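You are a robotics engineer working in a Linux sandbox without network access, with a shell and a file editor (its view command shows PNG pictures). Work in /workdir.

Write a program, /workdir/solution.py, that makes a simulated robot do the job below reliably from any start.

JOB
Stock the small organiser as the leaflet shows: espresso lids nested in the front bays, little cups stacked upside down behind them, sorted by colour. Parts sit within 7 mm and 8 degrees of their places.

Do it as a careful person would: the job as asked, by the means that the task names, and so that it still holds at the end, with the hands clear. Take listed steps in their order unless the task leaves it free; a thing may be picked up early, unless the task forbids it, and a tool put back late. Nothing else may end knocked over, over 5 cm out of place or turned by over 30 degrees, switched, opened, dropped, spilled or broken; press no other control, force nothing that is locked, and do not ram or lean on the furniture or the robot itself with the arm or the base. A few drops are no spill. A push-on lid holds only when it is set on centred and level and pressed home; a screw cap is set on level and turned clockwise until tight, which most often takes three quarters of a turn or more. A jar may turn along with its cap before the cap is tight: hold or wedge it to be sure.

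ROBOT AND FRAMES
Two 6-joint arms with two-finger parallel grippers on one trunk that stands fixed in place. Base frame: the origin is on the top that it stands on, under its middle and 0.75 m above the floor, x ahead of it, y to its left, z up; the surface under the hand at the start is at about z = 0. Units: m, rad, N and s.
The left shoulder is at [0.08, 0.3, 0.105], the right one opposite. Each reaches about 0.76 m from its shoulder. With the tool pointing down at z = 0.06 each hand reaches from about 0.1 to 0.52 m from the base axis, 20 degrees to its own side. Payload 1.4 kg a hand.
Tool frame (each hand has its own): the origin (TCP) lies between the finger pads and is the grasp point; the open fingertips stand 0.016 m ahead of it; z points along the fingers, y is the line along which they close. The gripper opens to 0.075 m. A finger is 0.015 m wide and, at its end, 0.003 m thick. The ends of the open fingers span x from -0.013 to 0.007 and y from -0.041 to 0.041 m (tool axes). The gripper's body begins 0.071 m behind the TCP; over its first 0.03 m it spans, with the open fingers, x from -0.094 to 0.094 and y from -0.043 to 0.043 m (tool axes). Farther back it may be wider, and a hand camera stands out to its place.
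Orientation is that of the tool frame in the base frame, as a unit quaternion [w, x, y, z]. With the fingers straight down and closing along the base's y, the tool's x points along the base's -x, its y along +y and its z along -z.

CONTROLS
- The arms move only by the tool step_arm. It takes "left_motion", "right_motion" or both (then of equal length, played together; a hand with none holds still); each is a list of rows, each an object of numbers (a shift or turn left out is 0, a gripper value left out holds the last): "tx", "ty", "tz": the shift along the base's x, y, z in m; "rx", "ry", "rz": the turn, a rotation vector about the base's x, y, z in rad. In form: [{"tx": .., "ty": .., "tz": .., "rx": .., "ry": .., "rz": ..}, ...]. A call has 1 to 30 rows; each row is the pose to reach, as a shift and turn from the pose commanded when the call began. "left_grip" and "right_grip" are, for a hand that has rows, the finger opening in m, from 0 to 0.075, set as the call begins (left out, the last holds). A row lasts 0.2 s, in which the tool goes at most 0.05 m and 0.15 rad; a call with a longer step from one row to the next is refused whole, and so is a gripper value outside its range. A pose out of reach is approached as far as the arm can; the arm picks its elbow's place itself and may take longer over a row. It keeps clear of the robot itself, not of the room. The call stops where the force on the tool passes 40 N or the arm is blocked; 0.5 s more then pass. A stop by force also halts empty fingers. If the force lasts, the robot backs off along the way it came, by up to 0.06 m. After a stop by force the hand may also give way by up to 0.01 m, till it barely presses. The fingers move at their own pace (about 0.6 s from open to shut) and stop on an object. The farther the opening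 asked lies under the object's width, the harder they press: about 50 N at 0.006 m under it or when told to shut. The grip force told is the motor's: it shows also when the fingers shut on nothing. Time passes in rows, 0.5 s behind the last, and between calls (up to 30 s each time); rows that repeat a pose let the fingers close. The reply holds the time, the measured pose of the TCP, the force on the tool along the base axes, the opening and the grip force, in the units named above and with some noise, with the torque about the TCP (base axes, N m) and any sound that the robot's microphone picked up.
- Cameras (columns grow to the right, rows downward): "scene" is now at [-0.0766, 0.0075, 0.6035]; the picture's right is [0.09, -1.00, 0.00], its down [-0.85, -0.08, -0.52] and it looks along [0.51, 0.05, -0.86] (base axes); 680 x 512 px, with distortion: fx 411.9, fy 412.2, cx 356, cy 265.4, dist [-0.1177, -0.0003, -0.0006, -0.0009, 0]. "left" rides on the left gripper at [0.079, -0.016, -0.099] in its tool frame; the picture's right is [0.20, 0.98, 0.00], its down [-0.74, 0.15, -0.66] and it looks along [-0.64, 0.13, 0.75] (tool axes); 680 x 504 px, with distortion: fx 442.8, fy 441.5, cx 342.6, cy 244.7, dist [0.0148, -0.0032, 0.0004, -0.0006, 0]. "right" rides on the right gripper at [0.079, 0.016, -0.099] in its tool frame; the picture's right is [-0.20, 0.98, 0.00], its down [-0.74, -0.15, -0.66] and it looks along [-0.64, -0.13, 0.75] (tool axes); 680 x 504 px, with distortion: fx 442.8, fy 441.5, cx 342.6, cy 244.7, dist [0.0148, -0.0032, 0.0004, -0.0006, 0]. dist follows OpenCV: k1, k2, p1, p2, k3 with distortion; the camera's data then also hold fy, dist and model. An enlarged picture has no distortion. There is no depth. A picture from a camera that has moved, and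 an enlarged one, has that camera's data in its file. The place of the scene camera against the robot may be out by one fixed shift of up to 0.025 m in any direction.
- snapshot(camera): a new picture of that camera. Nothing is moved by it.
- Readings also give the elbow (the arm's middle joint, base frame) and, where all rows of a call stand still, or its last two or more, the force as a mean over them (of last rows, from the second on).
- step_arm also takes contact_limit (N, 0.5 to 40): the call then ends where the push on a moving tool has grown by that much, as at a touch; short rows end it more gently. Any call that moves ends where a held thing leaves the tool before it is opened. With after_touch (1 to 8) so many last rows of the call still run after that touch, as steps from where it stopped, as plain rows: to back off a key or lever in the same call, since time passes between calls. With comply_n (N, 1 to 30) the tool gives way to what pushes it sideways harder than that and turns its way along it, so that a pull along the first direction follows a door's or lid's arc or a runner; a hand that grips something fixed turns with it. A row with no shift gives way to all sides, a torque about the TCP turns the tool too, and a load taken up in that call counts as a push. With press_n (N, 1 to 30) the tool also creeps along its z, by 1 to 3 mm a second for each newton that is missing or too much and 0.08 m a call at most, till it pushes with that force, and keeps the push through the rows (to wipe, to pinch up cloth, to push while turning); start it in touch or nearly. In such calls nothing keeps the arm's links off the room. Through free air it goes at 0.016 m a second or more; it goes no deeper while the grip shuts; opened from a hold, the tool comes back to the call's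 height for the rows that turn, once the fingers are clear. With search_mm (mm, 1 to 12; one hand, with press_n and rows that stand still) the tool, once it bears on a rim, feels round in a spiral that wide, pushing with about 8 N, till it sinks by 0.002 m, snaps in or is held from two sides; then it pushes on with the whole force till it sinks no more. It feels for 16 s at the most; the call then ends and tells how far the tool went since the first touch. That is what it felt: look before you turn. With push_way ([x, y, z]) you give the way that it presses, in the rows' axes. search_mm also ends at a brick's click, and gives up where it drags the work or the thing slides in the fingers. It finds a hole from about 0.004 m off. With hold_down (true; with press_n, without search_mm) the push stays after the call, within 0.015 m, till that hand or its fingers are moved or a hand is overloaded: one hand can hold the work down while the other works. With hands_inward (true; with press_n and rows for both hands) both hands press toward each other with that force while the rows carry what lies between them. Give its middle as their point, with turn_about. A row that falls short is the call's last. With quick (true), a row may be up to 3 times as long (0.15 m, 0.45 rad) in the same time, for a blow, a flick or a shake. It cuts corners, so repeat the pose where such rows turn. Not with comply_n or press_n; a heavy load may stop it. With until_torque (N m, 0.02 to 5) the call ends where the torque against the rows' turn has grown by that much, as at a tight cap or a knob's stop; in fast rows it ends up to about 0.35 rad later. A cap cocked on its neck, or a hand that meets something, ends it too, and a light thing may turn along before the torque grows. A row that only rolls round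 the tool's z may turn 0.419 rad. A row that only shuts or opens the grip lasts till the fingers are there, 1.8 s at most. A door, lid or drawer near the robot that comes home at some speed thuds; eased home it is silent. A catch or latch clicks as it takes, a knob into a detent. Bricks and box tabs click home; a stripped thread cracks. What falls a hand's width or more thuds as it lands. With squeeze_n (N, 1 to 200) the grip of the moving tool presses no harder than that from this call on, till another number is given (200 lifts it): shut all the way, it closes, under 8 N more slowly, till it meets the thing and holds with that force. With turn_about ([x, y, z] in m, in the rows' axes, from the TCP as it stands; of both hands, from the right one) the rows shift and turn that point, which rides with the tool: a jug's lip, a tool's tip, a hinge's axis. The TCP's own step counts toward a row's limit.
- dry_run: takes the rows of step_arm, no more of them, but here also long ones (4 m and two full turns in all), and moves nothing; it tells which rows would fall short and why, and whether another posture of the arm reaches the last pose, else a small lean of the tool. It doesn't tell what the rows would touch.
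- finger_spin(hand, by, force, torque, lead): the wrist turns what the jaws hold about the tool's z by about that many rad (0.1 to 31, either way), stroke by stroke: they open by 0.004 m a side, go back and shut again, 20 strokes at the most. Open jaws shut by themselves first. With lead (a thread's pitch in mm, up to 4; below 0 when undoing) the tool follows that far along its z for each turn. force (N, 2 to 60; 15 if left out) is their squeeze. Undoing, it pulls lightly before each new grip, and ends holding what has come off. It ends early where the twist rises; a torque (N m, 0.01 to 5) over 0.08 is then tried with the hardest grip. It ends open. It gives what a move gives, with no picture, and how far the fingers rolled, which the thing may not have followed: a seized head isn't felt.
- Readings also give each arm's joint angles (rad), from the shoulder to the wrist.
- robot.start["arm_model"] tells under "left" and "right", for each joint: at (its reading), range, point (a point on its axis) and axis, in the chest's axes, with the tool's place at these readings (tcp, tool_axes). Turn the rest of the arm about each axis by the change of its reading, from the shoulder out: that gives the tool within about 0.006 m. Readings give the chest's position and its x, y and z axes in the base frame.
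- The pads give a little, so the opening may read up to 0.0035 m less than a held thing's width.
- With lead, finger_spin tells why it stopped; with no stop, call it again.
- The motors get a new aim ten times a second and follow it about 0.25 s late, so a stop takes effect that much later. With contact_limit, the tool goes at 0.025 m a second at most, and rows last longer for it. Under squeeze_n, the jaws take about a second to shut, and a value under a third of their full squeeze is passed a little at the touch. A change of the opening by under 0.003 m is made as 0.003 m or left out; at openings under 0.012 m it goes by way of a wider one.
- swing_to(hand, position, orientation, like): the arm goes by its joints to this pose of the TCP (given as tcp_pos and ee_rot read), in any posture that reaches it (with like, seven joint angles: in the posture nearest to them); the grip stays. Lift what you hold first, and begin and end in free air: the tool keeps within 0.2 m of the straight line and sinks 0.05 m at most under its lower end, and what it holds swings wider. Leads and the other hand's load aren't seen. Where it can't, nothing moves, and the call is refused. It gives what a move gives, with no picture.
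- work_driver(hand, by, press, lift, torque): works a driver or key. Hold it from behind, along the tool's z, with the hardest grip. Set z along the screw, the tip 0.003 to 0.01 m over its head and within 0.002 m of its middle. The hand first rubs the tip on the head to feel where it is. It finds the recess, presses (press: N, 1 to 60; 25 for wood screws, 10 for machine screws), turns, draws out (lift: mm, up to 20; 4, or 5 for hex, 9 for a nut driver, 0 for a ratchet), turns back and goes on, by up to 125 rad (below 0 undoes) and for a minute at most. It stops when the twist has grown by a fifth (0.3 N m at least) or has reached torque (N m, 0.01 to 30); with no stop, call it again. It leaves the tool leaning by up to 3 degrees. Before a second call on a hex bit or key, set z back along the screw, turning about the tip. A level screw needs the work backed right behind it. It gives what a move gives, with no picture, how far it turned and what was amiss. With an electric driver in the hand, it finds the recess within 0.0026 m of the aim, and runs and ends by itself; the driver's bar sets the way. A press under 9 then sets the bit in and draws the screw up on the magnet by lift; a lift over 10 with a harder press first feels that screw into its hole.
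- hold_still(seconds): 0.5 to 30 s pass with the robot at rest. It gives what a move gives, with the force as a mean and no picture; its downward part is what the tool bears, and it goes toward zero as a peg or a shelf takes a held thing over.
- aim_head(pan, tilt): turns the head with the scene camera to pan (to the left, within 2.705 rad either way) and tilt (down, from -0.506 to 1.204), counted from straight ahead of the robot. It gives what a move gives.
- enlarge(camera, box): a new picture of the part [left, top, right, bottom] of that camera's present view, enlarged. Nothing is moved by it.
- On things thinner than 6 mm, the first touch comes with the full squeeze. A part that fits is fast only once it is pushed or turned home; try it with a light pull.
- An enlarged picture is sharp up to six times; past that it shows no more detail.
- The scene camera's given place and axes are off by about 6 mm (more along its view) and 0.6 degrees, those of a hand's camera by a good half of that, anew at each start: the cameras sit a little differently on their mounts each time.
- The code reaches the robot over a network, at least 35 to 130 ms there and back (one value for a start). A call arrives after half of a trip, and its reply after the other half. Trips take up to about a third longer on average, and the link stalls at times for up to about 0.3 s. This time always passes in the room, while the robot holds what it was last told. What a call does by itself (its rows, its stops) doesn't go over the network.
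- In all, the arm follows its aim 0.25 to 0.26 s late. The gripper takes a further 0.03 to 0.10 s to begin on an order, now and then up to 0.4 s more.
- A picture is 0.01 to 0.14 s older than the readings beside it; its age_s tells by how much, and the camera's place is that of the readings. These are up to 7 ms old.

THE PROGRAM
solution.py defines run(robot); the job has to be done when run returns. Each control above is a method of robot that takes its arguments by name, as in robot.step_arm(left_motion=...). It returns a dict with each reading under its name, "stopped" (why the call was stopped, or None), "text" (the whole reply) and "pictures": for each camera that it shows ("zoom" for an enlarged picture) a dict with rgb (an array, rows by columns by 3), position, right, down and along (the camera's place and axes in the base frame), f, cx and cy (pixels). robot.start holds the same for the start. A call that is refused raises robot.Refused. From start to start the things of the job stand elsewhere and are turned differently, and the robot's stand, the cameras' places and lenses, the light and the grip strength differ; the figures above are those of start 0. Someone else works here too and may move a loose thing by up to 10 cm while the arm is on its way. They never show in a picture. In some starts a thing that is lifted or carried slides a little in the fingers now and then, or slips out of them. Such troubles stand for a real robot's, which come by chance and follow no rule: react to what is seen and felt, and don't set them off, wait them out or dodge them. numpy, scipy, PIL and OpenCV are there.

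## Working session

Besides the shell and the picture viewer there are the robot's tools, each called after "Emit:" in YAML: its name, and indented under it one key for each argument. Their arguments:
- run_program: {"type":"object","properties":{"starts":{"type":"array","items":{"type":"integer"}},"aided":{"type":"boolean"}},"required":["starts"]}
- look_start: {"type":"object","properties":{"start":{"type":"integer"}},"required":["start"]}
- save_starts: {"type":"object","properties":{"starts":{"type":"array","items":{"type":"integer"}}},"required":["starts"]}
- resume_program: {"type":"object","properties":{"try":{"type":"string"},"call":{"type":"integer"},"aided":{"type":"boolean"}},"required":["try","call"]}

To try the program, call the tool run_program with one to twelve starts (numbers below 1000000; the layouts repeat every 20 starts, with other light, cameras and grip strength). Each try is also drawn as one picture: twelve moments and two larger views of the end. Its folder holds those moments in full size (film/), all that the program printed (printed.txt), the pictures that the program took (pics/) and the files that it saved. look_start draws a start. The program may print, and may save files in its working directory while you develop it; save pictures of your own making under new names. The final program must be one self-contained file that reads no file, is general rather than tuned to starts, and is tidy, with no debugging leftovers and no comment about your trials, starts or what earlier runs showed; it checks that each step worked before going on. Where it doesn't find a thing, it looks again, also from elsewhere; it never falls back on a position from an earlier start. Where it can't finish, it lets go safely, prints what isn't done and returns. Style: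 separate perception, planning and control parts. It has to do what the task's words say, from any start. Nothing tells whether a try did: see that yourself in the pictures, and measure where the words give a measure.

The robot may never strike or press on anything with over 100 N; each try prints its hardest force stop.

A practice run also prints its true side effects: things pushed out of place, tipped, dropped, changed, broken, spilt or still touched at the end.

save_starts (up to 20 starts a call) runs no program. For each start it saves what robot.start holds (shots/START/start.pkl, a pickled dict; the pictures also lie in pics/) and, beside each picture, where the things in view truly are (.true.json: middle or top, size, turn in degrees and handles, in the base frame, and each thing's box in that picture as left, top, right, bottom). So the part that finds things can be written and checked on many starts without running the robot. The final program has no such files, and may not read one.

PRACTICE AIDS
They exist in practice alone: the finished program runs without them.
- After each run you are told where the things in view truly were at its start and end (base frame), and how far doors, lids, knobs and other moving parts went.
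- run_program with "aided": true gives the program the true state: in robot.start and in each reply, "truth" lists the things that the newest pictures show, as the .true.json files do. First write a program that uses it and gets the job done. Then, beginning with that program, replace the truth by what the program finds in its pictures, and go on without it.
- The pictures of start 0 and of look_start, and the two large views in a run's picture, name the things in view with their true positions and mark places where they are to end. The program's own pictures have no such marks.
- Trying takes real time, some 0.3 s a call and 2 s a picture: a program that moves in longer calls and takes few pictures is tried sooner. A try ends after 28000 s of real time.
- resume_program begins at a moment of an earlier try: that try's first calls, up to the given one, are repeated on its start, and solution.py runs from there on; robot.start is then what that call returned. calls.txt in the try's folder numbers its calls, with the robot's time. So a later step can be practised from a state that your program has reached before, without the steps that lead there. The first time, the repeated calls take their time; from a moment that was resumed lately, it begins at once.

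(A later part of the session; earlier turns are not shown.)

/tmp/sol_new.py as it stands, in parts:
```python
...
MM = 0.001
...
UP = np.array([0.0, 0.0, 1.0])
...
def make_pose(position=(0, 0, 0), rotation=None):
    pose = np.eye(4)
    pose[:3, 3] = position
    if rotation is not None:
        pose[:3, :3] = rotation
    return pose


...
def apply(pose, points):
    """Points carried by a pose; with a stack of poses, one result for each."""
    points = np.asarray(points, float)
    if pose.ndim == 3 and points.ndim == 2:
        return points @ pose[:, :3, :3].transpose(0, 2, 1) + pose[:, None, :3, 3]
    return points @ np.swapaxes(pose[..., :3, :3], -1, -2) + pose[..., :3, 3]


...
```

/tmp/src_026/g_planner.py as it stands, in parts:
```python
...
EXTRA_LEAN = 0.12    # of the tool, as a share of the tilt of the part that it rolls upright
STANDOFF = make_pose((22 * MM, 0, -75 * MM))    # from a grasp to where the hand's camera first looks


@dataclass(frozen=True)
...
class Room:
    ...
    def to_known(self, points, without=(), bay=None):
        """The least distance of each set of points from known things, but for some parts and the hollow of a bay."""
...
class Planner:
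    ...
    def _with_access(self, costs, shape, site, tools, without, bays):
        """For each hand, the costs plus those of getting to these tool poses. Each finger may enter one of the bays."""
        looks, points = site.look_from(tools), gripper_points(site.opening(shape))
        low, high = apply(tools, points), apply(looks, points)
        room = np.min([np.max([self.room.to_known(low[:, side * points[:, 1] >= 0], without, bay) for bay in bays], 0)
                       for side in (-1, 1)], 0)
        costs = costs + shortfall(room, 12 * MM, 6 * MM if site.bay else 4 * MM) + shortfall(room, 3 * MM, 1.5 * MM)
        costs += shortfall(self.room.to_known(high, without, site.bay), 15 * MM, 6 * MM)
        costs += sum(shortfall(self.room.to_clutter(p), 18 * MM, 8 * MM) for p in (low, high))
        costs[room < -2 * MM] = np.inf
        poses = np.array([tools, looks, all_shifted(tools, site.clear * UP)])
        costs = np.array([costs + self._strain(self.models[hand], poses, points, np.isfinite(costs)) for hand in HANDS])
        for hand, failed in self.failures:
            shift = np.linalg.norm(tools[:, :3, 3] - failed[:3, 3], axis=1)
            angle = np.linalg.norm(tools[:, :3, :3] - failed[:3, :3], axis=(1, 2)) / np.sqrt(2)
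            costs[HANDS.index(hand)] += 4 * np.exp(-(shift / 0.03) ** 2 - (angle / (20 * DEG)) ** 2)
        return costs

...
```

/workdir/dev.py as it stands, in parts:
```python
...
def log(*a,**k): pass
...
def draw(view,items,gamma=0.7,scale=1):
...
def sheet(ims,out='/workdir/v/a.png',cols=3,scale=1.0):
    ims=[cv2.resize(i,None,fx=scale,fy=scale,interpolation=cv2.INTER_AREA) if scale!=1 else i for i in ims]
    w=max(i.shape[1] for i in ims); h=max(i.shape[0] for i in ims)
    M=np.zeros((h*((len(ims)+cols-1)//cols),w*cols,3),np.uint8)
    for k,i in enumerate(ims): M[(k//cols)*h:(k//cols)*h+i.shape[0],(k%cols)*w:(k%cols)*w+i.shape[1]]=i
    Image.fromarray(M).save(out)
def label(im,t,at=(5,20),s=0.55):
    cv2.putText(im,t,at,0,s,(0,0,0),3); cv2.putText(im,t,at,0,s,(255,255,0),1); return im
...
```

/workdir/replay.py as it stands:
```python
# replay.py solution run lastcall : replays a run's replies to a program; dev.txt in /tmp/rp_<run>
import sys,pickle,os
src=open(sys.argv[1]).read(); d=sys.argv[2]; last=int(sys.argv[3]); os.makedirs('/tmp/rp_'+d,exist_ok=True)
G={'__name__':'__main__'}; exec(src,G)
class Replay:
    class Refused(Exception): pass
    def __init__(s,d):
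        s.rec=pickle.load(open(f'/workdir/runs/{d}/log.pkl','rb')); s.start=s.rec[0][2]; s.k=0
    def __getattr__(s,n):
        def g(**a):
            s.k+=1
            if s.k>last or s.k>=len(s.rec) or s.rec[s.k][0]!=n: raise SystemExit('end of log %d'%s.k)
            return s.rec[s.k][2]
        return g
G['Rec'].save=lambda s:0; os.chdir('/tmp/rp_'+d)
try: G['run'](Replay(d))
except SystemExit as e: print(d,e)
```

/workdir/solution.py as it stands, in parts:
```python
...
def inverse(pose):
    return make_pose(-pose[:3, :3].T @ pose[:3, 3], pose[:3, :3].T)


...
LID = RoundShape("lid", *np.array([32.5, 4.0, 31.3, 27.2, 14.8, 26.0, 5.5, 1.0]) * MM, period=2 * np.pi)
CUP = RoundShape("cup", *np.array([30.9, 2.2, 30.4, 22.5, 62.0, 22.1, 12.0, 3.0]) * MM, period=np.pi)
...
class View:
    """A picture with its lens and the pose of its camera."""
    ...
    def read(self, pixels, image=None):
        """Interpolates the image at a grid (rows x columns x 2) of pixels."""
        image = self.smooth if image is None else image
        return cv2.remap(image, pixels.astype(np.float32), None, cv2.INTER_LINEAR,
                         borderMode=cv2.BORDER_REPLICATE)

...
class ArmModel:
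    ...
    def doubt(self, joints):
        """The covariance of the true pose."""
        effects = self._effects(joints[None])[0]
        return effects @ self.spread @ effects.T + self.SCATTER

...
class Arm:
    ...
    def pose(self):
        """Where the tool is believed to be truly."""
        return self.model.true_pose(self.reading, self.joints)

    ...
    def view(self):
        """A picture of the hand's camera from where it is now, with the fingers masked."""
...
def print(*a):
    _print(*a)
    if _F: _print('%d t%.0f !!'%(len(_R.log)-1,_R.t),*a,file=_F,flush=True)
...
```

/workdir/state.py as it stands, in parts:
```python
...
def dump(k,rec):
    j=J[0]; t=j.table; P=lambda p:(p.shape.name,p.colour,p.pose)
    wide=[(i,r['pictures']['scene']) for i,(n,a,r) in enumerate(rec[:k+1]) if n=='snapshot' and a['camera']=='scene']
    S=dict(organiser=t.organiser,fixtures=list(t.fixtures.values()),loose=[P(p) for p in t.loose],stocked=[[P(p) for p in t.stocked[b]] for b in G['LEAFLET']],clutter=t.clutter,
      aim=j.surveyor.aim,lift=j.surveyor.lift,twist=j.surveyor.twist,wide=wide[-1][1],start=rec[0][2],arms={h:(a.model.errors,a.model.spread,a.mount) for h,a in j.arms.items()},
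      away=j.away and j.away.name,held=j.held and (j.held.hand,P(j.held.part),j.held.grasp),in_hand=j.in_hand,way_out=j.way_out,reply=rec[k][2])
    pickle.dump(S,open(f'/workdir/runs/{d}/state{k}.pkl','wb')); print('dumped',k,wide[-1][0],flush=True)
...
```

```bash
cd /workdir; n=$(grep -n 'does not sit' runs/029_start97/dev.txt | head -1 | cut -d: -f1); sed -n "$((n-28)),$((n+125))p" runs/029_start97/dev.txt | cut -c1-170
```

```text
385 t601 survey org [338.6  34. ] -0.0 loose 2 all True
385 t601 MOVE white lid at (0.150, -0.040) left lean 17 yaw -100 -> -0 BAY cost 4.8
388 t614 locate s0.73 v1.00 [-0.4 -2.3 -0.2 -0.6 -1.1  0. ] {'again': False}
388 t614 mark mark 0
391 t617 locate s0.56 v1.00 [ 0.7  1.9  1.   0.2 -0.7  0. ] {'again': True}
391 t617 mark mark 0
392 t618 down [ 0.3  1.5 -8.6  0.4  0.1 -0. ] gap 75.0/0.1 Fz 0.8
393 t619 down [-1.4 -0.6 -0.9 -0.2  0.2 -0.1] gap 75.0/0.1 Fz 2.3
395 t621 grip [-0.1 -0.8 -0.5 -0.2  0.  -0. ] gap 64.3/20.4 Fz 2.9
397 t622 held s0.81 v0.84 [ 0.2  0.3  1.4  0.8 -0.8  2. ] gap 64.3/20.2 Fz -0.1 mark 2
399 t628 held s0.85 v0.84 [-0.1  0.   0.3  0.4 -0.4 -0.1] gap 64.3/19.7 Fz 0.8 mark 0
399 t628 locate s0.77 v0.36 [ 0.7  2.8  0.7 -0.   0.3  0.1] {'again': False}
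402 t630 held s0.82 v0.84 [ 0.1 -0.  -0.1 -0.  -0.2 -0.1] gap 64.3/19.5 Fz -0.3 mark 0
402 t630 locate s0.82 v0.19 [-0.9 -1.1  0.1 -0.2  0.1 -0.3] {'again': True}
403 t632 down [ -0.7   0.8 -22.2   0.1   0.1   0.2] gap 64.3/19.8 Fz 0.8
404 t633 down [-0.5  0.5 -7.4  0.1  0.2  0.1] gap 64.3/19.5 Fz 1.2
405 t634 down [ 0.2  0.2  0.5 -0.1  0.   0.2] gap 64.3/20.0 Fz 1.1
406 t634 turned gap 64.3/20.0 Fz 1.1 mark 0
407 t635 open gap 68.4/0.1 Fz -0.7
412 t643 insp s0.76 v1.00 [-0.1  0.2  0.  -0.  -0.  -0.2]
412 t643 bay s0.82 v1.00 [-5.4 -1.5 -0.1  0.3 -1.2 -0. ] mark -9 {'part': 'white lid at (0.300, 0.084)', 'anyhow': False}
412 t643 bay s0.86 v1.00 [-0.1 -0.2 -0.2  0.   0.2 -0. ] mark 0 {'part': 'white cup at (0.376, 0.085)', 'anyhow': False}
412 t643 top {'bay': 'white cups', 'dev': np.float64(0.04)}
412 t643 bay s0.80 v1.00 [-1.9  0.1 -0.2  0.1  1.8  0. ] mark 0 {'part': 'brown cup at (0.373, -0.016)', 'anyhow': False}
412 t643 top {'bay': 'brown cups', 'dev': np.float64(0.04)}
412 t643 bay s0.87 v1.00 [-0.5  0.  -0.3  0.4  2.2 -0. ] mark 0 {'part': 'black lid at (0.299, -0.015)', 'anyhow': False}
412 t643 top {'bay': 'black lids', 'dev': np.float64(0.04)}
412 t643 judge {'dev': np.float64(1.13)}
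412 t643 !! The white lid at (0.295, 0.082) does not sit well.
412 t643 survey org [338.6  34. ] -0.0 loose 2 all True
412 t643 MOVE white lid at (0.295, 0.082) left lean 24 yaw -9 -> -0 BAY cost 11.3
414 t653 locate s0.89 v1.00 [-0.1  2.   0.6 -0.4  0.2  0. ] {'again': False}
414 t653 mark mark -1
417 t655 locate s0.81 v1.00 [-0.3 -0.1  0.2 -0.4 -0.1  0. ] {'again': True}
417 t655 mark mark 0
418 t656 down [ -0.5  -0.8 -21.9   0.2  -0.2   0. ] gap 68.0/0.1 Fz -0.1
419 t657 down [ 0.6 -0.1 -8.4  0.2 -0.2  0.2] gap 68.0/0.0 Fz 1.5
420 t658 down [-0.6 -0.   0.1  0.1 -0.   0. ] gap 68.0/0.2 Fz 1.3
421 t660 grip [-0.9 -0.4 -1.1 -0.2  0.1 -0. ] gap 64.3/19.5 Fz 0.4
423 t661 held s0.88 v0.90 [ 2.   0.4 -0.9 -0.4 -3.3 -0.1] gap 64.3/20.1 Fz -1.5 mark 0
424 t661 held s0.88 v0.90 [ 0.1 -0.  -0.   0.  -0.  -0.1] gap 64.3/20.1 Fz -1.5 mark 0
428 t668 insp s0.76 v1.00 [-0.1  0.2  0.  -0.  -0.  -0.2]
428 t668 bay s0.82 v1.00 [-2.7 -0.7 -0.2 -0.4  2.   0. ] mark 0 {'part': 'white cup at (0.376, 0.085)', 'anyhow': False}
428 t668 top {'bay': 'white cups', 'dev': np.float64(0.09)}
428 t668 bay s0.80 v1.00 [-1.9  0.1 -0.2  0.1  1.9  0. ] mark 0 {'part': 'brown cup at (0.373, -0.016)', 'anyhow': False}
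428 t668 top {'bay': 'brown cups', 'dev': np.float64(0.04)}
428 t668 bay s0.87 v1.00 [-0.5  0.  -0.3  0.4  2.2 -0. ] mark 0 {'part': 'black lid at (0.299, -0.015)', 'anyhow': False}
428 t668 top {'bay': 'black lids', 'dev': np.float64(0.04)}
428 t668 bay s0.84 v1.00 [-4.3 -0.8  0.1  0.3 -1.2 -0. ] mark -9 {'part': 'white lid at (0.299, 0.084)', 'anyhow': False}
428 t668 top {'bay': 'white lids', 'dev': np.float64(1.13)}
428 t668 judge {'dev': np.float64(1.25)}
428 t668 !! The white lid at (0.295, 0.083) does not sit well.
428 t668 survey org [338.6  34. ] -0.0 loose 2 all True
428 t668 MOVE white lid at (0.295, 0.082) left lean 24 yaw -10 -> -15 [350. 240.] cost 3.2
431 t682 held s0.70 v0.91 [ 0.5 -0.3 -1.2 -0.3  1.2 -0.2] gap 64.3/20.0 Fz 0.5 mark 0
432 t683 down [ 0.3 -0.7 -8.6 -0.  -0.3 -0.3] gap 64.3/20.6 Fz 0.4
433 t684 down [ 0.  -1.5  0.5  0.   0.1 -0.3] gap 64.3/19.9 Fz 0.9
434 t686 open gap 75.0/0.1 Fz 0.1
439 t694 insp s0.76 v1.00 [-0.1  0.2  0.  -0.  -0.  -0.2]
439 t694 bay s0.85 v1.00 [ 0.   0.   0.4  0.4 -1.1 -0. ] mark 0 {'part': 'white lid at (0.295, 0.083)', 'anyhow': False}
439 t694 bay s0.85 v1.00 [-0.2 -0.2 -0.2  0.   0.3 -0. ] mark 0 {'part': 'white cup at (0.376, 0.085)', 'anyhow': False}
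439 t694 top {'bay': 'white cups', 'dev': np.float64(0.04)}
439 t694 bay s0.80 v1.00 [-1.9  0.1 -0.2  0.1  1.8  0. ] mark 0 {'part': 'brown cup at (0.373, -0.016)', 'anyhow': False}
439 t694 top {'bay': 'brown cups', 'dev': np.float64(0.04)}
439 t694 bay s0.87 v1.00 [-0.5  0.  -0.3  0.4  2.2 -0. ] mark 0 {'part': 'black lid at (0.299, -0.015)', 'anyhow': False}
439 t694 top {'bay': 'black lids', 'dev': np.float64(0.04)}
439 t694 judge {'dev': np.float64(1.25)}
439 t694 !! The white lid at (0.294, 0.083) does not sit well.
439 t694 survey org [338.6  34. ] -0.0 loose 3 all True
439 t694 MOVE white lid at (0.294, 0.083) left lean 17 yaw -0 -> -90 [150. -40.] cost 16.3
441 t708 locate s0.89 v1.00 [-0.4  1.2  1.1 -0.3  0.   0. ] {'again': False}
441 t708 mark mark 1
444 t710 locate s0.87 v1.00 [ 0.3  0.8 -0.3 -0.2  0.1 -0. ] {'again': True}
444 t710 mark mark 0
445 t711 down [  0.6  -0.  -20.9  -0.1   0.3  -0. ] gap 68.0/0.0 Fz 1.5
446 t712 down [-0.2 -1.6 -8.1 -0.1 -0.1 -0. ] gap 68.0/0.1 Fz 0.9
447 t714 down [-0.9 -0.2  0.8  0.4  0.2 -0.1] gap 68.0/0.3 Fz 2.9
449 t715 grip [ 0.  -0.1  1.1  0.1  0.2  0.1] gap 64.1/14.9 Fz 1.9
451 t717 held s0.85 v0.85 [ 0.4  0.2 -0.6  0.4  0.9  0.9] gap 64.1/15.0 Fz -2.0 mark 1
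452 t717 held s0.85 v0.85 [-0.1 -0.   0.1  0.   0.1 -0.1] gap 64.1/15.0 Fz -2.0 mark 0
456 t724 insp s0.76 v1.00 [-0.2  0.2  0.   0.  -0.  -0.2]
456 t724 bay s0.85 v1.00 [-0.2 -0.2 -0.2  0.   0.2 -0. ] mark 0 {'part': 'white cup at (0.376, 0.085)', 'anyhow': False}
456 t724 top {'bay': 'white cups', 'dev': np.float64(0.05)}
456 t724 bay s0.80 v1.00 [-1.9  0.1 -0.2  0.1  1.9  0. ] mark 0 {'part': 'brown cup at (0.373, -0.016)', 'anyhow': False}
456 t724 top {'bay': 'brown cups', 'dev': np.float64(0.04)}
456 t724 bay s0.87 v1.00 [-0.8 -0.1 -0.3  0.4  2.2 -0. ] mark 0 {'part': 'black lid at (0.299, -0.015)', 'anyhow': False}
456 t724 top {'bay': 'black lids', 'dev': np.float64(0.05)}
456 t724 survey org [338.6  34. ] -0.0 loose 2 all True
456 t724 MOVE white lid at (0.294, 0.083) left lean 17 yaw 1 -> -90 [150. -40.] cost 8.9
459 t738 held s0.76 v0.86 [-0.1 -0.4 -0.6  0.3  0.3 -1. ] gap 64.1/15.6 Fz -1.5 mark -1
460 t740 down [ 0.6  1.7 -9.6  0.3 -0.1  0.5] gap 64.1/15.2 Fz 0.7
461 t741 down [ 1.   0.8 -2.3  0.2 -0.2  0.1] gap 64.1/15.6 Fz 0.8
462 t742 down+ [ 0.4  0.8  0.5  0.2 -0.1 -0. ] gap 64.1/15.7 Fz 2.4
463 t743 open gap 75.0/0.0 Fz 1.5
468 t751 insp s0.76 v1.00 [-0.2  0.2  0.   0.  -0.  -0.2]
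468 t751 bay s0.82 v1.00 [-0.4 -0.3 -0.2 -0.   0.4 -0. ] mark -1 {'part': 'white cup at (0.376, 0.085)', 'anyhow': False}
468 t751 top {'bay': 'white cups', 'dev': np.float64(0.13)}
468 t751 bay s0.80 v1.00 [-1.8  0.1 -0.2  0.1  1.8  0. ] mark 0 {'part': 'brown cup at (0.373, -0.016)', 'anyhow': False}
468 t751 top {'bay': 'brown cups', 'dev': np.float64(0.04)}
468 t751 bay s0.87 v1.00 [-0.8 -0.1 -0.3  0.4  2.2 -0. ] mark 0 {'part': 'black lid at (0.299, -0.015)', 'anyhow': False}
468 t751 top {'bay': 'black lids', 'dev': np.float64(0.05)}
468 t751 survey org [338.6  34. ] -0.0 loose 3 all True
468 t751 MOVE white lid at (0.350, 0.240) left lean 17 yaw -15 -> -0 BAY cost 5.9
470 t764 locate s0.71 v1.00 [-0.7  1.2 -0.8 -0.2 -0.7 -0. ] {'again': False}
470 t764 mark mark 0
473 t767 locate s0.62 v1.00 [-1.  -0.   1.1  0.3  0.4 -0. ] {'again': True}
473 t767 mark mark 0
474 t768 down [ -0.2   0.8 -10.9   0.1   0.3  -0.2] gap 75.0/0.1 Fz 0.1
475 t769 down [-1.  -0.2 -0.5 -0.  -0.  -0.1] gap 74.9/0.0 Fz 2.5
477 t771 grip [-1.5 -0.7 -0.5 -0.1  0.2 -0.2] gap 64.3/19.8 Fz 2.9
479 t772 held s0.66 v0.88 [ 0.2  1.2 -0.4  0.1  2.1 -0.1] gap 64.3/19.8 Fz -0.7 mark 0
481 t776 held s0.86 v0.86 [-0.3  0.1  1.   0.4 -1.6  1. ] gap 64.3/19.8 Fz 0.8 mark 1
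481 t776 locate s0.83 v0.33 [-0.4  0.6  0.6 -0.   0.3 -0.3] {'again': False}
485 t780 held s0.84 v0.86 [ 0.1 -0.  -0.1 -0.  -0.  -0. ] gap 64.3/19.6 Fz -0.1 mark 0
485 t780 locate s0.85 v0.19 [ 0.4  0.9  0.7 -0.3 -0.  -0. ] {'again': True}
486 t782 down [ -1.1   1.4 -23.3   0.4   0.5   0.3] gap 64.3/19.2 Fz 0.7
487 t783 down [-0.   0.3 -8.5  0.1 -0.1  0.1] gap 64.3/19.9 Fz 0.9
488 t784 down [-0.4  0.2  0.1  0.1 -0.1  0.1] gap 64.3/20.1 Fz 0.9
489 t784 turned gap 64.3/20.1 Fz 0.9 mark 0
490 t785 open gap 68.4/0.0 Fz 1.2
495 t793 insp s0.75 v1.00 [-0.2  0.2  0.   0.  -0.  -0.2]
495 t793 bay s0.82 v1.00 [-0.3 -0.6  0.4  0.3 -1.  -0. ] mark -1 {'part': 'white lid at (0.300, 0.084)', 'anyhow': False}
495 t793 bay s0.85 v1.00 [-0.2 -0.2 -0.2  0.   0.3 -0. ] mark 0 {'part': 'white cup at (0.376, 0.085)', 'anyhow': False}
495 t793 top {'bay': 'white cups', 'dev': np.float64(0.04)}
495 t793 bay s0.80 v1.00 [-1.9  0.2 -0.2  0.1  1.9  0. ] mark 0 {'part': 'brown cup at (0.373, -0.016)', 'anyhow': False}
495 t793 top {'bay': 'brown cups', 'dev': np.float64(0.04)}
495 t793 bay s0.87 v1.00 [-1.1 -0.1 -0.3  0.4  2.2 -0. ] mark 0 {'part': 'black lid at (0.299, -0.015)', 'anyhow': False}
495 t793 top {'bay': 'black lids', 'dev': np.float64(0.1)}
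495 t793 judge {'dev': np.float64(0.14)}
495 t793 survey org [338.6  34. ] -0.0 loose 2 all True
495 t793 MOVE white lid at (0.150, -0.040) left lean 17 yaw -100 -> -0 BAY cost 4.8
498 t806 locate s0.72 v1.00 [-1.7 -2.8 -0.4 -0.6 -1.2 -0. ] {'again': False}
498 t806 mark mark -1
500 t808 locate s0.57 v1.00 [-0.1  1.9  0.8  0.6 -0.6  0. ] {'again': True}
500 t808 mark mark -1
501 t810 down [  1.    3.6 -10.6   0.6  -0.1  -0.2] gap 75.0/0.1 Fz -0.9
502 t811 down [ 0.9  0.7 -1.   0.   0.1  0.2] gap 75.0/0.0 Fz 2.6
504 t812 grip [ 2.  -0.2 -0.6 -0.2 -0.4  0. ] gap 64.3/20.0 Fz 0.6
506 t814 held s0.81 v0.86 [-1.8  1.2  0.7  1.4  0.5  2. ] gap 64.3/19.5 Fz -0.7 mark 2
508 t819 held s0.85 v0.85 [-0.1  0.   0.3  0.4 -0.4 -0.1] gap 64.3/20.0 Fz -0.1 mark 0
508 t819 locate s0.76 v0.37 [ 0.9  1.9  0.9 -0.2  0.3  0.1] {'again': False}
511 t822 held s0.80 v0.85 [ 0.1 -0.  -0.1 -0.1 -0.1  0.9] gap 64.3/19.7 Fz 0.9 mark 1
511 t822 locate s0.80 v0.19 [-0.6 -0.6 -0.3 -0.2  0.1 -0.2] {'again': True}
512 t823 down [ -0.2   0.6 -19.7   0.1  -0.1  -0.2] gap 64.3/19.5 Fz 0.4
513 t824 down [ 1.2 -0.1 -9.1 -0.1 -0.1  0. ] gap 64.3/20.3 Fz 1.1
514 t826 down [-0.2  0.8  0.5 -0.1 -0.   0. ] gap 64.3/19.9 Fz -0.4
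515 t826 turned gap 64.3/19.9 Fz -0.4 mark -1
516 t827 open gap 68.4/0.1 Fz 0.9
521 t835 insp s0.75 v1.00 [-0.2  0.2  0.   0.  -0.  -0.2]
521 t835 bay s0.81 v1.00 [-0.1  0.2  0.4  0.5 -1.1 -0. ] mark -1 {'part': 'white lid at (0.300, 0.084)', 'anyhow': False}
521 t835 bay s0.85 v1.00 [-0.1 -0.2 -0.2  0.   0.2 -0. ] mark 0 {'part': 'white cup at (0.376, 0.085)', 'anyhow': False}
521 t835 top {'bay': 'white cups', 'dev': np.float64(0.04)}
521 t835 bay s0.80 v1.00 [-1.9  0.2 -0.2  0.1  1.9 -0. ] mark 0 {'part': 'brown cup at (0.373, -0.016)', 'anyhow': False}
521 t835 top {'bay': 'brown cups', 'dev': np.float64(0.04)}
```

```bash
cd /workdir; n=$(grep -n 'turned otherwise' runs/029_start98/dev.txt | head -1 | cut -d: -f1); sed -n "$((n-6)),$((n+34))p" runs/029_start98/dev.txt | cut -c1-170
```

```text
59 t102 bay s0.93 v1.00 [-1.6 -0.5 -0.3 -0.1  0.3  0. ] mark -1 {'part': 'white cup at (0.385, 0.090)', 'anyhow': False}
59 t102 judge {'dev': np.float64(0.21)}
59 t102 survey org [347.6  39.7] 0.7 loose 10 all True
59 t102 MOVE white cup at (0.451, 0.300) left lean -0 yaw -84 -> -30 [150.  60.] cost 6.2
62 t115 locate s0.70 v0.52 [ -5.7  -0.1 -11.1   0.8   0.9  -0.2] {'again': False}
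62 t115 mark mark 18
62 t115 !! Trying again, because the white cup at (0.451, 0.300) is turned otherwise than it seemed.
66 t122 insp s0.84 v1.00 [-0.1 -0.1  0.1  0.  -0.  -0. ]
66 t122 bay s0.93 v1.00 [-0.2 -0.  -0.2 -0.1  0.3  0. ] mark 0 {'part': 'white cup at (0.384, 0.089)', 'anyhow': False}
66 t122 top {'bay': 'white cups', 'dev': np.float64(0.03)}
66 t122 survey org [347.6  39.7] 0.7 loose 10 all True
66 t122 MOVE white cup at (0.451, 0.300) left lean 31 yaw 69 -> 6 BAY cost 6.3
69 t136 locate s0.83 v0.95 [ 0.1  6.6  2.9  0.9 -0.9  0.1] {'again': False}
69 t136 mark mark -18
69 t136 !! Trying again, because the white cup at (0.451, 0.300) is turned otherwise than it seemed.
73 t144 insp s0.84 v1.00 [-0.1 -0.1  0.1  0.  -0.  -0. ]
73 t144 bay s0.93 v1.00 [-0.2 -0.  -0.2 -0.1  0.3  0. ] mark 0 {'part': 'white cup at (0.384, 0.089)', 'anyhow': False}
73 t144 top {'bay': 'white cups', 'dev': np.float64(0.03)}
73 t144 survey org [347.6  39.7] 0.7 loose 10 all True
73 t144 MOVE white cup at (0.451, 0.300) left lean -0 yaw -84 -> -30 [150.  60.] cost 10.2
76 t158 locate s0.69 v0.57 [-1.7 -4.2 -4.1  0.6  0.4 -0.1] {'again': False}
76 t158 mark mark 4
80 t161 locate s0.68 v0.65 [ 0.4  0.9  5.4 -0.  -0.5 -0. ] {'again': True}
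80 t161 mark mark -2
81 t162 down [ 0.   1.9 -8.9 -0.   0.3 -0.1] gap 65.1/0.0 Fz 1.4
82 t163 down [-1.3  1.9 -4.8  0.1  0.5  0.3] gap 65.1/0.0 Fz 0.4
83 t164 down+ [ 0.2 -0.   0.3  0.2 -0.   0.2] gap 65.1/0.1 Fz -1.3
85 t166 grip [-0.1 -0.1  1.  -0.  -0.   0.2] gap 48.3/1.4 Fz 0.1
86 t167 STOP gap 48.3/1.0 Fz -1.8 {'stop': 'stopped in row 1 (left hand): the held thing left the tool; the commanded pose is now the measured one'}
88 t168 held? s0.50 v0.76 [ 0.5  1.1  0.1  0.1 -0.1 -0.5] gap 48.3/1.3 Fz -1.7 mark None
90 t174 held s0.76 v0.76 [-0.3  1.  -0.6  0.7  0.9 -1. ] gap 48.3/1.7 Fz 0.4 mark -1
91 t175 down [  0.    0.8 -19.2  -0.2  -0.1   0.2] gap 48.3/1.5 Fz 0.6
92 t176 down [-1.   0.7 -9.1 -0.1 -0.2 -0. ] gap 48.3/0.9 Fz 0.3
93 t177 down [-0.6 -0.2 -0.8 -0.   0.2 -0.1] gap 48.3/1.4 Fz 0.0
94 t178 open gap 65.4/0.1 Fz 0.6
98 t185 insp s0.83 v1.00 [-0.1 -0.1  0.1  0.  -0.  -0. ]
98 t185 bay s0.93 v1.00 [-0.2 -0.  -0.2 -0.1  0.3  0. ] mark 0 {'part': 'white cup at (0.384, 0.089)', 'anyhow': False}
98 t185 top {'bay': 'white cups', 'dev': np.float64(0.03)}
98 t185 survey org [347.6  39.7] 0.7 loose 10 all True
98 t185 MOVE white cup at (0.150, 0.060) left lean 17 yaw -95 -> -14 BAY cost 0.1
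101 t195 locate s0.73 v1.00 [-0.8 -4.5 -2.4 -0.2 -0.  -0. ] {'again': False}
```

```bash
cd /workdir; n=$(grep -n 'not there' runs/029_start99/dev.txt | head -1 | cut -d: -f1); sed -n "$((n-5)),$((n+18))p" runs/029_start99/dev.txt | cut -c1-170; echo; for d in runs/026* runs/029*; do echo -n "$d: "; grep -A4 -m1 'MOVE white cup at (0\.[34].., 0\.[123]' $d/dev.txt | grep -v down | cut -d' ' -f3- | cut -c1-75 | sed 's/MOVE white cup at//; s/locate//' | tr '\n' '|'; echo; done
```

```text
62 t101 survey org [325.3  26.2] 0.5 loose 10 all True
62 t101 MOVE white cup at (0.430, 0.286) left lean -0 yaw -85 -> -30 [130.  40.] cost 6.1
65 t116 locate s0.73 v0.46 [-6.   5.8 -8.8  0.2  1.4 -0.1] {'again': False}
65 t116 mark mark None
68 t118 locate s0.17 v0.49 [-0.8  2.5  1.  -0.2 -0.3  0. ] {'again': True}
68 t118 !! Trying again, because the white cup at (0.430, 0.286) is not there.
73 t126 insp s0.82 v1.00 [-0.  0.  0. -0. -0.  0.]
75 t126 bay s0.94 v1.00 [-0.2 -0.  -0.3 -0.1  0.4  0. ] mark 0 {'part': 'white cup at (0.363, 0.075)', 'anyhow': False}
75 t126 top {'bay': 'white cups', 'dev': np.float64(0.05)}
75 t126 survey org [325.3  26.2] 0.5 loose 10 all True
75 t126 MOVE white cup at (0.419, 0.258) left lean 17 yaw -40 -> -85 BAY cost 1.0
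78 t139 locate s0.83 v1.00 [ 1.9 -1.5  0.6  0.  -1.5 -0.2] {'again': False}
78 t139 mark mark 1
81 t141 locate s0.78 v0.87 [-0.9  0.3  0.8  0.2 -0.4  0. ] {'again': True}
81 t141 mark mark 0
82 t142 down [-2.1  0.1 -9.3  0.1  0.4 -0.1] gap 65.1/0.1 Fz 1.5
83 t144 down [ 0.8 -0.2  1.1 -0.2 -0.  -0. ] gap 65.1/0.0 Fz 0.5
85 t146 STOP gap 48.0/1.0 Fz 0.0 {'stop': 'stopped in row 1 (left hand): the held thing left the tool; the commanded pose is now the measured one'}
86 t146 grip [ 0.7 -0.8  1.3 -0.3  0.1 -0.2] gap 48.0/1.0 Fz -0.4
88 t148 held s0.76 v0.78 [-0.3  0.9  0.7 -0.1  0.1 -0. ] gap 48.0/1.2 Fz 0.1 mark -1
90 t151 held s0.81 v0.78 [ 0.1 -0.4 -0.6 -0.6 -0.4 -0.4] gap 48.0/1.1 Fz -1.4 mark 1
90 t151 locate s0.68 v0.38 [-1.1 -0.1  0.2 -0.1  0.6 -0.3] {'again': False}
93 t154 held s0.76 v0.78 [-0.1  0.3 -0.3  2.2  0.3 -0.3] gap 48.0/1.1 Fz 0.4 mark 0
93 t154 locate s0.69 v0.33 [ 1.3  1.4  1.2 -0.2  0.3  0.5] {'again': True}

runs/026_start70:  (0.445, 0.227) left lean 31 yaw 71 -> -75 [150. -80.] cos| s0.81 v0.89 [-0.9  6.4 -0.3  1.4 -0.4 -0.1] {'again': False}|mark mark 0| s0.74 v0.77 [ 0.4 -3.3  0.2  0.4 -0.3  0. ] {'again': True}|mark mark 0|
runs/026_start71:  (0.428, 0.268) left lean 31 yaw 70 -> -90 [130. -20.] cos| s0.80 v0.93 [-0.5  5.8 -1.1  1.5 -0.5 -0. ] {'again': False}|mark mark 0| s0.74 v0.74 [-0.6 -4.3 -1.   0.4 -0.   0. ] {'again': True}|mark mark 0|
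runs/026_start72:  (0.447, 0.283) left lean 31 yaw 70 -> -90 [150. -40.] cos| s0.78 v0.93 [-4.1 14.  -4.   1.4  0.4 -0. ] {'again': False}|mark mark 2| s0.79 v0.77 [-1.5 -1.9  1.2  1.1 -0.5  0. ] {'again': True}|mark mark -1|
runs/026_start73: 
runs/026_start74:  (0.456, 0.289) left lean 31 yaw 70 -> -60 [170. -20.] cos| s0.83 v1.00 [-5.  10.4 -1.7  1.4  0.2 -0. ] {'again': False}|mark mark 1| s0.78 v0.77 [-0.5 -3.4  0.6  0.3 -0.4  0. ] {'again': True}|mark mark -1|
runs/026_start75:  (0.433, 0.270) left lean 31 yaw 70 -> -90 [130. -20.] cos| s0.78 v1.00 [-1.7  7.3  0.3  1.7 -0.5 -0. ] {'again': False}|mark mark 0| s0.77 v0.76 [ 0.7 -3.2  0.3  0.4 -0.4  0. ] {'again': True}|mark mark 0|
runs/026_start76:  (0.423, 0.276) left lean 31 yaw 70 -> -75 [130. -20.] cos| s0.83 v1.00 [-1.1  7.  -0.3  0.6 -0.5  0.1] {'again': False}|mark mark 0| s0.77 v0.75 [-1.  -2.5 -0.8  0.8 -0.3 -0. ] {'again': True}|mark mark 0|
runs/026_start77:  (0.462, 0.288) left lean 31 yaw 70 -> -60 [170.   0.] cos| s0.81 v1.00 [-2.2 10.3 -2.5  0.3 -0.2  0.1] {'again': False}|mark mark 0| s0.78 v0.72 [-1.7 -3.8 -1.   0.8 -0.3 -0. ] {'again': True}|mark mark 0|
runs/026_start78:  (0.430, 0.275) left lean 31 yaw 70 -> 30 BAY cost 6.3| s0.83 v0.95 [ 2.4  6.7  0.2  1.1 -0.6  0. ] {'again': False}|mark mark 0| s0.75 v0.73 [-0.8 -5.7 -0.  -0.1  0.1  0. ] {'again': True}|mark mark 0|
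runs/026_start79:  (0.444, 0.267) left lean 31 yaw 70 -> -75 [150. -40.] cos| s0.76 v0.95 [-4.  13.6 -3.7  2.   0.  -0.1] {'again': False}|mark mark 1| s0.70 v0.78 [-0.9 -2.6  0.8  0.4 -0.2 -0. ] {'again': True}|mark mark -1|
runs/029_start101:  (0.369, 0.288) left lean -0 yaw -80 -> 55 BAY cost 4.8| s0.75 v0.68 [ -3.1  -2.3 -10.8   0.5   0.9  -0.2] {'again': False}|mark mark 0| s0.82 v0.72 [-0.9  2.1  7.   0.1 -0.3  0. ] {'again': True}|mark mark 0|
runs/029_start108:  (0.398, 0.293) left lean 31 yaw 70 -> -90 [130.   0.] cos| s0.79 v0.93 [-2.4 10.2 -1.4  1.1 -0.1 -0. ] {'again': False}|mark mark 1| s0.77 v0.75 [-1.5 -3.3 -0.2  0.1  0.   0. ] {'again': True}|mark mark 0|
runs/029_start90:  (0.450, 0.223) left lean 31 yaw 70 -> -75 [150. -80.] cos| s0.80 v0.90 [-1.9 10.1 -0.6  1.3 -0.2 -0.1] {'again': False}|mark mark 0| s0.69 v0.77 [-0.1 -5.6  0.3 -0.3 -0.1  0. ] {'again': True}|mark mark 0|
runs/029_start91:  (0.437, 0.260) left lean 31 yaw 69 -> -75 [130. -80.] cos| s0.80 v1.00 [ 0.4  8.1  0.4  1.1 -0.4  0. ] {'again': False}|mark mark 1| s0.73 v0.73 [-1.4 -4.6 -1.   0.3  0.1  0. ] {'again': True}|mark mark -1|
runs/029_start92:  (0.465, 0.281) left lean 31 yaw 70 -> -75 [170. -20.] cos| s0.78 v0.95 [-6.4 14.7 -6.9  2.  -3.7  0.5] {'again': False}|mark mark 0| s0.68 v0.75 [-3.4 -1.4  0.6 -0.2 -2.  -0. ] {'again': True}|mark mark 0|
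runs/029_start93: 
runs/029_start94:  (0.426, 0.281) left lean 31 yaw 69 -> -75 [130. -20.] cos| s0.82 v1.00 [-1.   8.1 -0.2  0.9 -0.3  0. ] {'again': False}|mark mark 1| s0.80 v0.75 [-1.1 -4.6  0.4  0.3 -0.1 -0. ] {'again': True}|mark mark 0|
runs/029_start95:  (0.445, 0.273) left lean 31 yaw 71 -> -75 [170. -80.] cos| s0.82 v1.00 [-1.9  7.3 -0.9  1.4 -0.4  0. ] {'again': False}|mark mark 0| s0.78 v0.75 [ 0.7 -3.1  0.7  0.5 -0.3  0. ] {'again': True}|mark mark -1|
runs/029_start96:  (0.424, 0.280) left lean 31 yaw 69 -> -45 [190. -40.] cos| s0.85 v1.00 [-0.   6.4 -0.8  0.8 -0.4  0. ] {'again': False}|mark mark 1| s0.75 v0.73 [-1.3 -3.2 -0.3 -0.4  0.1  0. ] {'again': True}|mark mark 0|
runs/029_start97:  (0.453, 0.292) left lean 31 yaw 70 -> -75 [150. -40.] cos| s0.80 v1.00 [-1.   9.3 -2.3  0.9 -0.5  0.1] {'again': False}|mark mark 0| s0.81 v0.72 [-1.8 -3.3 -0.7  0.2  0.1  0. ] {'again': True}|mark mark 0|
runs/029_start98:  (0.451, 0.300) left lean -0 yaw -84 -> -30 [150.  60.] co| s0.70 v0.52 [ -5.7  -0.1 -11.1   0.8   0.9  -0.2] {'again': False}|mark mark 18|!! Trying again, because the white cup at (0.451, 0.300) is turned otherwis|insp s0.84 v1.00 [-0.1 -0.1  0.1  0.  -0.  -0. ]|
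runs/029_start99:  (0.430, 0.286) left lean -0 yaw -85 -> -30 [130.  40.] co| s0.73 v0.46 [-6.   5.8 -8.8  0.2  1.4 -0.1] {'again': False}|mark mark None| s0.17 v0.49 [-0.8  2.5  1.  -0.2 -0.3  0. ] {'again': True}|!! Trying again, because the white cup at (0.430, 0.286) is not there.|
```

```bash
cd /workdir; cat > t67.py <<'E'
# replay with pictures of the locate calls in a range
import sys,pickle,os,numpy as np
out=[]
for spec in sys.argv[2:]:
    d,a,b=spec.split(':'); a,b=int(a),int(b)
    G={'__name__':'__main__'}; exec(open(sys.argv[1]).read(),G)
    class Replay:
        class Refused(Exception): pass
        def __init__(s,d):
            s.rec=pickle.load(open(f'/workdir/runs/{d}/log.pkl','rb')); s.start=s.rec[0][2]; s.k=0
        def __getattr__(s,n):
            def g(**kw):
                s.k+=1
                if s.k>b or s.rec[s.k][0]!=n: raise SystemExit('end of log %d'%s.k)
                return s.rec[s.k][2]
            return g
    R=Replay(d); _l=G['Arm'].locate
    def loc(self,view,shape,pose,lately=None):
        p0=view.pose.copy(); tool=self.pose; doubt=self.model.doubt(self.joints); r=_l(self,view,shape,pose,lately)
        if R.k>=a: out.append(dict(d=d,k=R.k,pic=R.rec[R.k][2]['pictures'][self.name],open=view.open.copy(),p0=p0,p1=view.pose.copy(),pose=pose,lately=lately,found=r,tool=tool,doubt=doubt,shape=getattr(shape,'name','other')))
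        return r
    G['Arm'].locate=loc; G['Rec'].save=lambda s:0; os.chdir('/tmp/rp')
    try: G['run'](R)
    except SystemExit as e: print(d,e)
pickle.dump(out,open('/workdir/loc_%s.pkl'%sys.argv[2].split(':')[0],'wb'))
E
export OMP_NUM_THREADS=1; mkdir -p /tmp/rp; python t67.py runs/029_start98/solution.py 029_start98:60:81 & python t67.py runs/029_start99/solution.py 029_start99:58:85; wait
cat > t68.py <<'E'
from dev import *
ims=[]
for f in sys.argv[1:]:
  for o in pickle.load(open(f,'rb')):
    v=View(o['pic'],o['p0']); v.open=o['open']; sh={'cup':CUP,'lid':LID}.get(o['shape'])
    if sh is None: continue
    it=[(sh,o['pose'] if o['lately'] is None else o['lately'],(0,255,0))]
    if o['found'] is not None: it.append((sh,o['p0']@inverse(o['p1'])@o['found'],(255,0,0)))
    ims.append(label(draw(v,it),o['d']+' %d'%o['k']))
sheet(ims,cols=3,scale=0.8)
E
python t68.py loc_029_start98.pkl loc_029_start99.pkl
```

```text
Trying again, because the white cup at (0.430, 0.286) is not there.
029_start99 end of log 86
Trying again, because the white cup at (0.451, 0.300) is turned otherwise than it seemed.
Trying again, because the white cup at (0.451, 0.300) is turned otherwise than it seemed.
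029_start98 end of log 82
```

View /workdir/v/a.png

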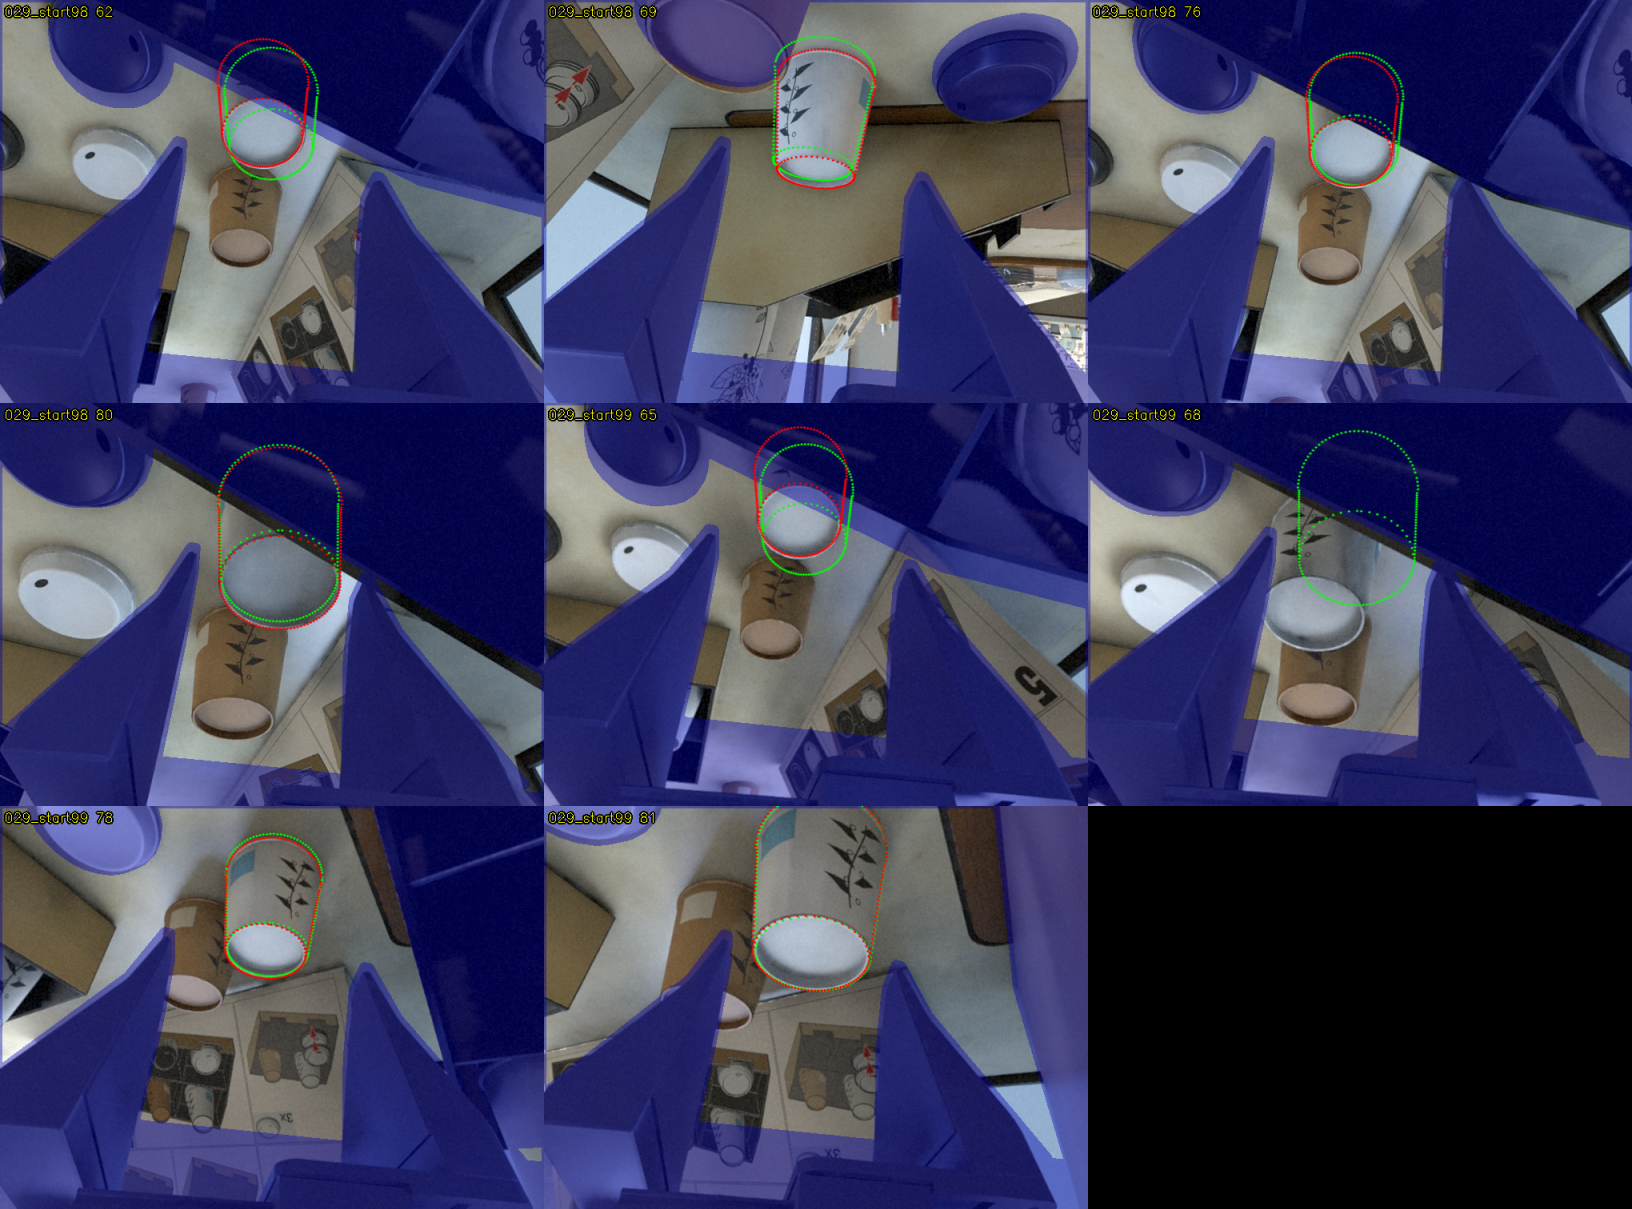

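```bash
cd /workdir; python - <<'E'
def sub(p,a,b):
    s=open(p).read(); assert s.count(a)==1,(s.count(a),a); open(p,'w').write(s.replace(a,b))
sub('src/g_planner.py','''STANDOFF = make_pose((22 * MM, 0, -75 * MM))    # from a grasp to where the hand's camera first looks
''','''STANDOFF = make_pose((22 * MM, 0, -75 * MM))    # from a grasp to where the hand's camera first looks
CAMERA_AT = np.array([79, 0, -99]) * MM         # in the tool frame
''')
sub('src/g_planner.py','''        costs[room < -2 * MM] = np.inf
        poses = np.array([tools, looks,''','''        if site.bay is None:    # nothing should stand between the camera and the part
            sight = np.linspace(apply(looks, CAMERA_AT), site.pose[:3, 3] + shape.height / 2 * UP, 20, axis=1)
            costs += 2.0 * (self.room.to_known(sight, without) < 0)
        costs[room < -2 * MM] = np.inf
        poses = np.array([tools, looks,''')
E
./build.sh dev; cp solution.py /tmp/sol_new.py; export OMP_NUM_THREADS=1; rm -rf /tmp/rp_*
( for a in 98:61 101:64 91:2000; do python replay.py /tmp/sol_new.py 029_start${a%:*} ${a#*:}; done ) &
( for a in 99:64 108:2000; do python replay.py /tmp/sol_new.py 029_start${a%:*} ${a#*:}; done ) ; wait
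for s in 98 99 101 91 108; do echo == $s; diff <(grep MOVE runs/029_start$s/dev.txt | head -$(grep -c MOVE /tmp/rp_029_start$s/dev.txt)) <(grep MOVE /tmp/rp_029_start$s/dev.txt) | grep '^[<>]' | head -12; grep -c MOVE /tmp/rp_029_start$s/dev.txt; done
```

```text
2189 solution.py
029_start98 end of log 62
029_start99 end of log 65
029_start101 end of log 65
Trying again, because the black lid has slid in the fingers.
== 98
2
== 99
2
== 101
2
== 91
17
== 108
20
```

```bash
cd /workdir; python - <<'E'
def sub(p,a,b):
    s=open(p).read(); assert s.count(a)==1,(s.count(a),a); open(p,'w').write(s.replace(a,b))
sub('src/g_planner.py','''            sight = np.linspace(apply(looks, CAMERA_AT), site.pose[:3, 3] + shape.height / 2 * UP, 20, axis=1)
''','''            sight = np.linspace(apply(looks, CAMERA_AT), site.pose[:3, 3] + 10 * MM * UP, 40, axis=1)
''')
E
./build.sh dev; cp solution.py /tmp/sol_new.py; export OMP_NUM_THREADS=1; rm -rf /tmp/rp_*
( for a in 98:61 101:64 91:2000; do python replay.py /tmp/sol_new.py 029_start${a%:*} ${a#*:}; done ) &
( for a in 99:64 108:2000; do python replay.py /tmp/sol_new.py 029_start${a%:*} ${a#*:}; done ) ; wait
for s in 98 99 101 91 108; do echo == $s; diff <(grep MOVE runs/029_start$s/dev.txt | head -$(grep -c MOVE /tmp/rp_029_start$s/dev.txt)) <(grep MOVE /tmp/rp_029_start$s/dev.txt) | grep '^[<>]' | head -12; grep -c MOVE /tmp/rp_029_start$s/dev.txt; done
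```

```text
2189 solution.py
029_start98 end of log 62
029_start99 end of log 65
029_start101 end of log 65
Trying again, because the black lid has slid in the fingers.
== 98
< 59 t102 MOVE white cup at (0.451, 0.300) left lean -0 yaw -84 -> -30 [150.  60.] cost 6.2
> 59 t102 MOVE white cup at (0.451, 0.300) left lean 31 yaw 71 -> -90 [150. -40.] cost 6.2
2
== 99
< 62 t101 MOVE white cup at (0.430, 0.286) left lean -0 yaw -85 -> -30 [130.  40.] cost 6.1
> 62 t101 MOVE white cup at (0.430, 0.286) left lean 31 yaw 70 -> -75 [130. -40.] cost 6.3
2
== 101
< 58 t98 MOVE white cup at (0.369, 0.288) left lean -0 yaw -80 -> 55 BAY cost 4.8
> 58 t98 MOVE white cup at (0.369, 0.288) left lean -0 yaw -80 -> 55 BAY cost 6.8
2
== 91
17
== 108
20
```

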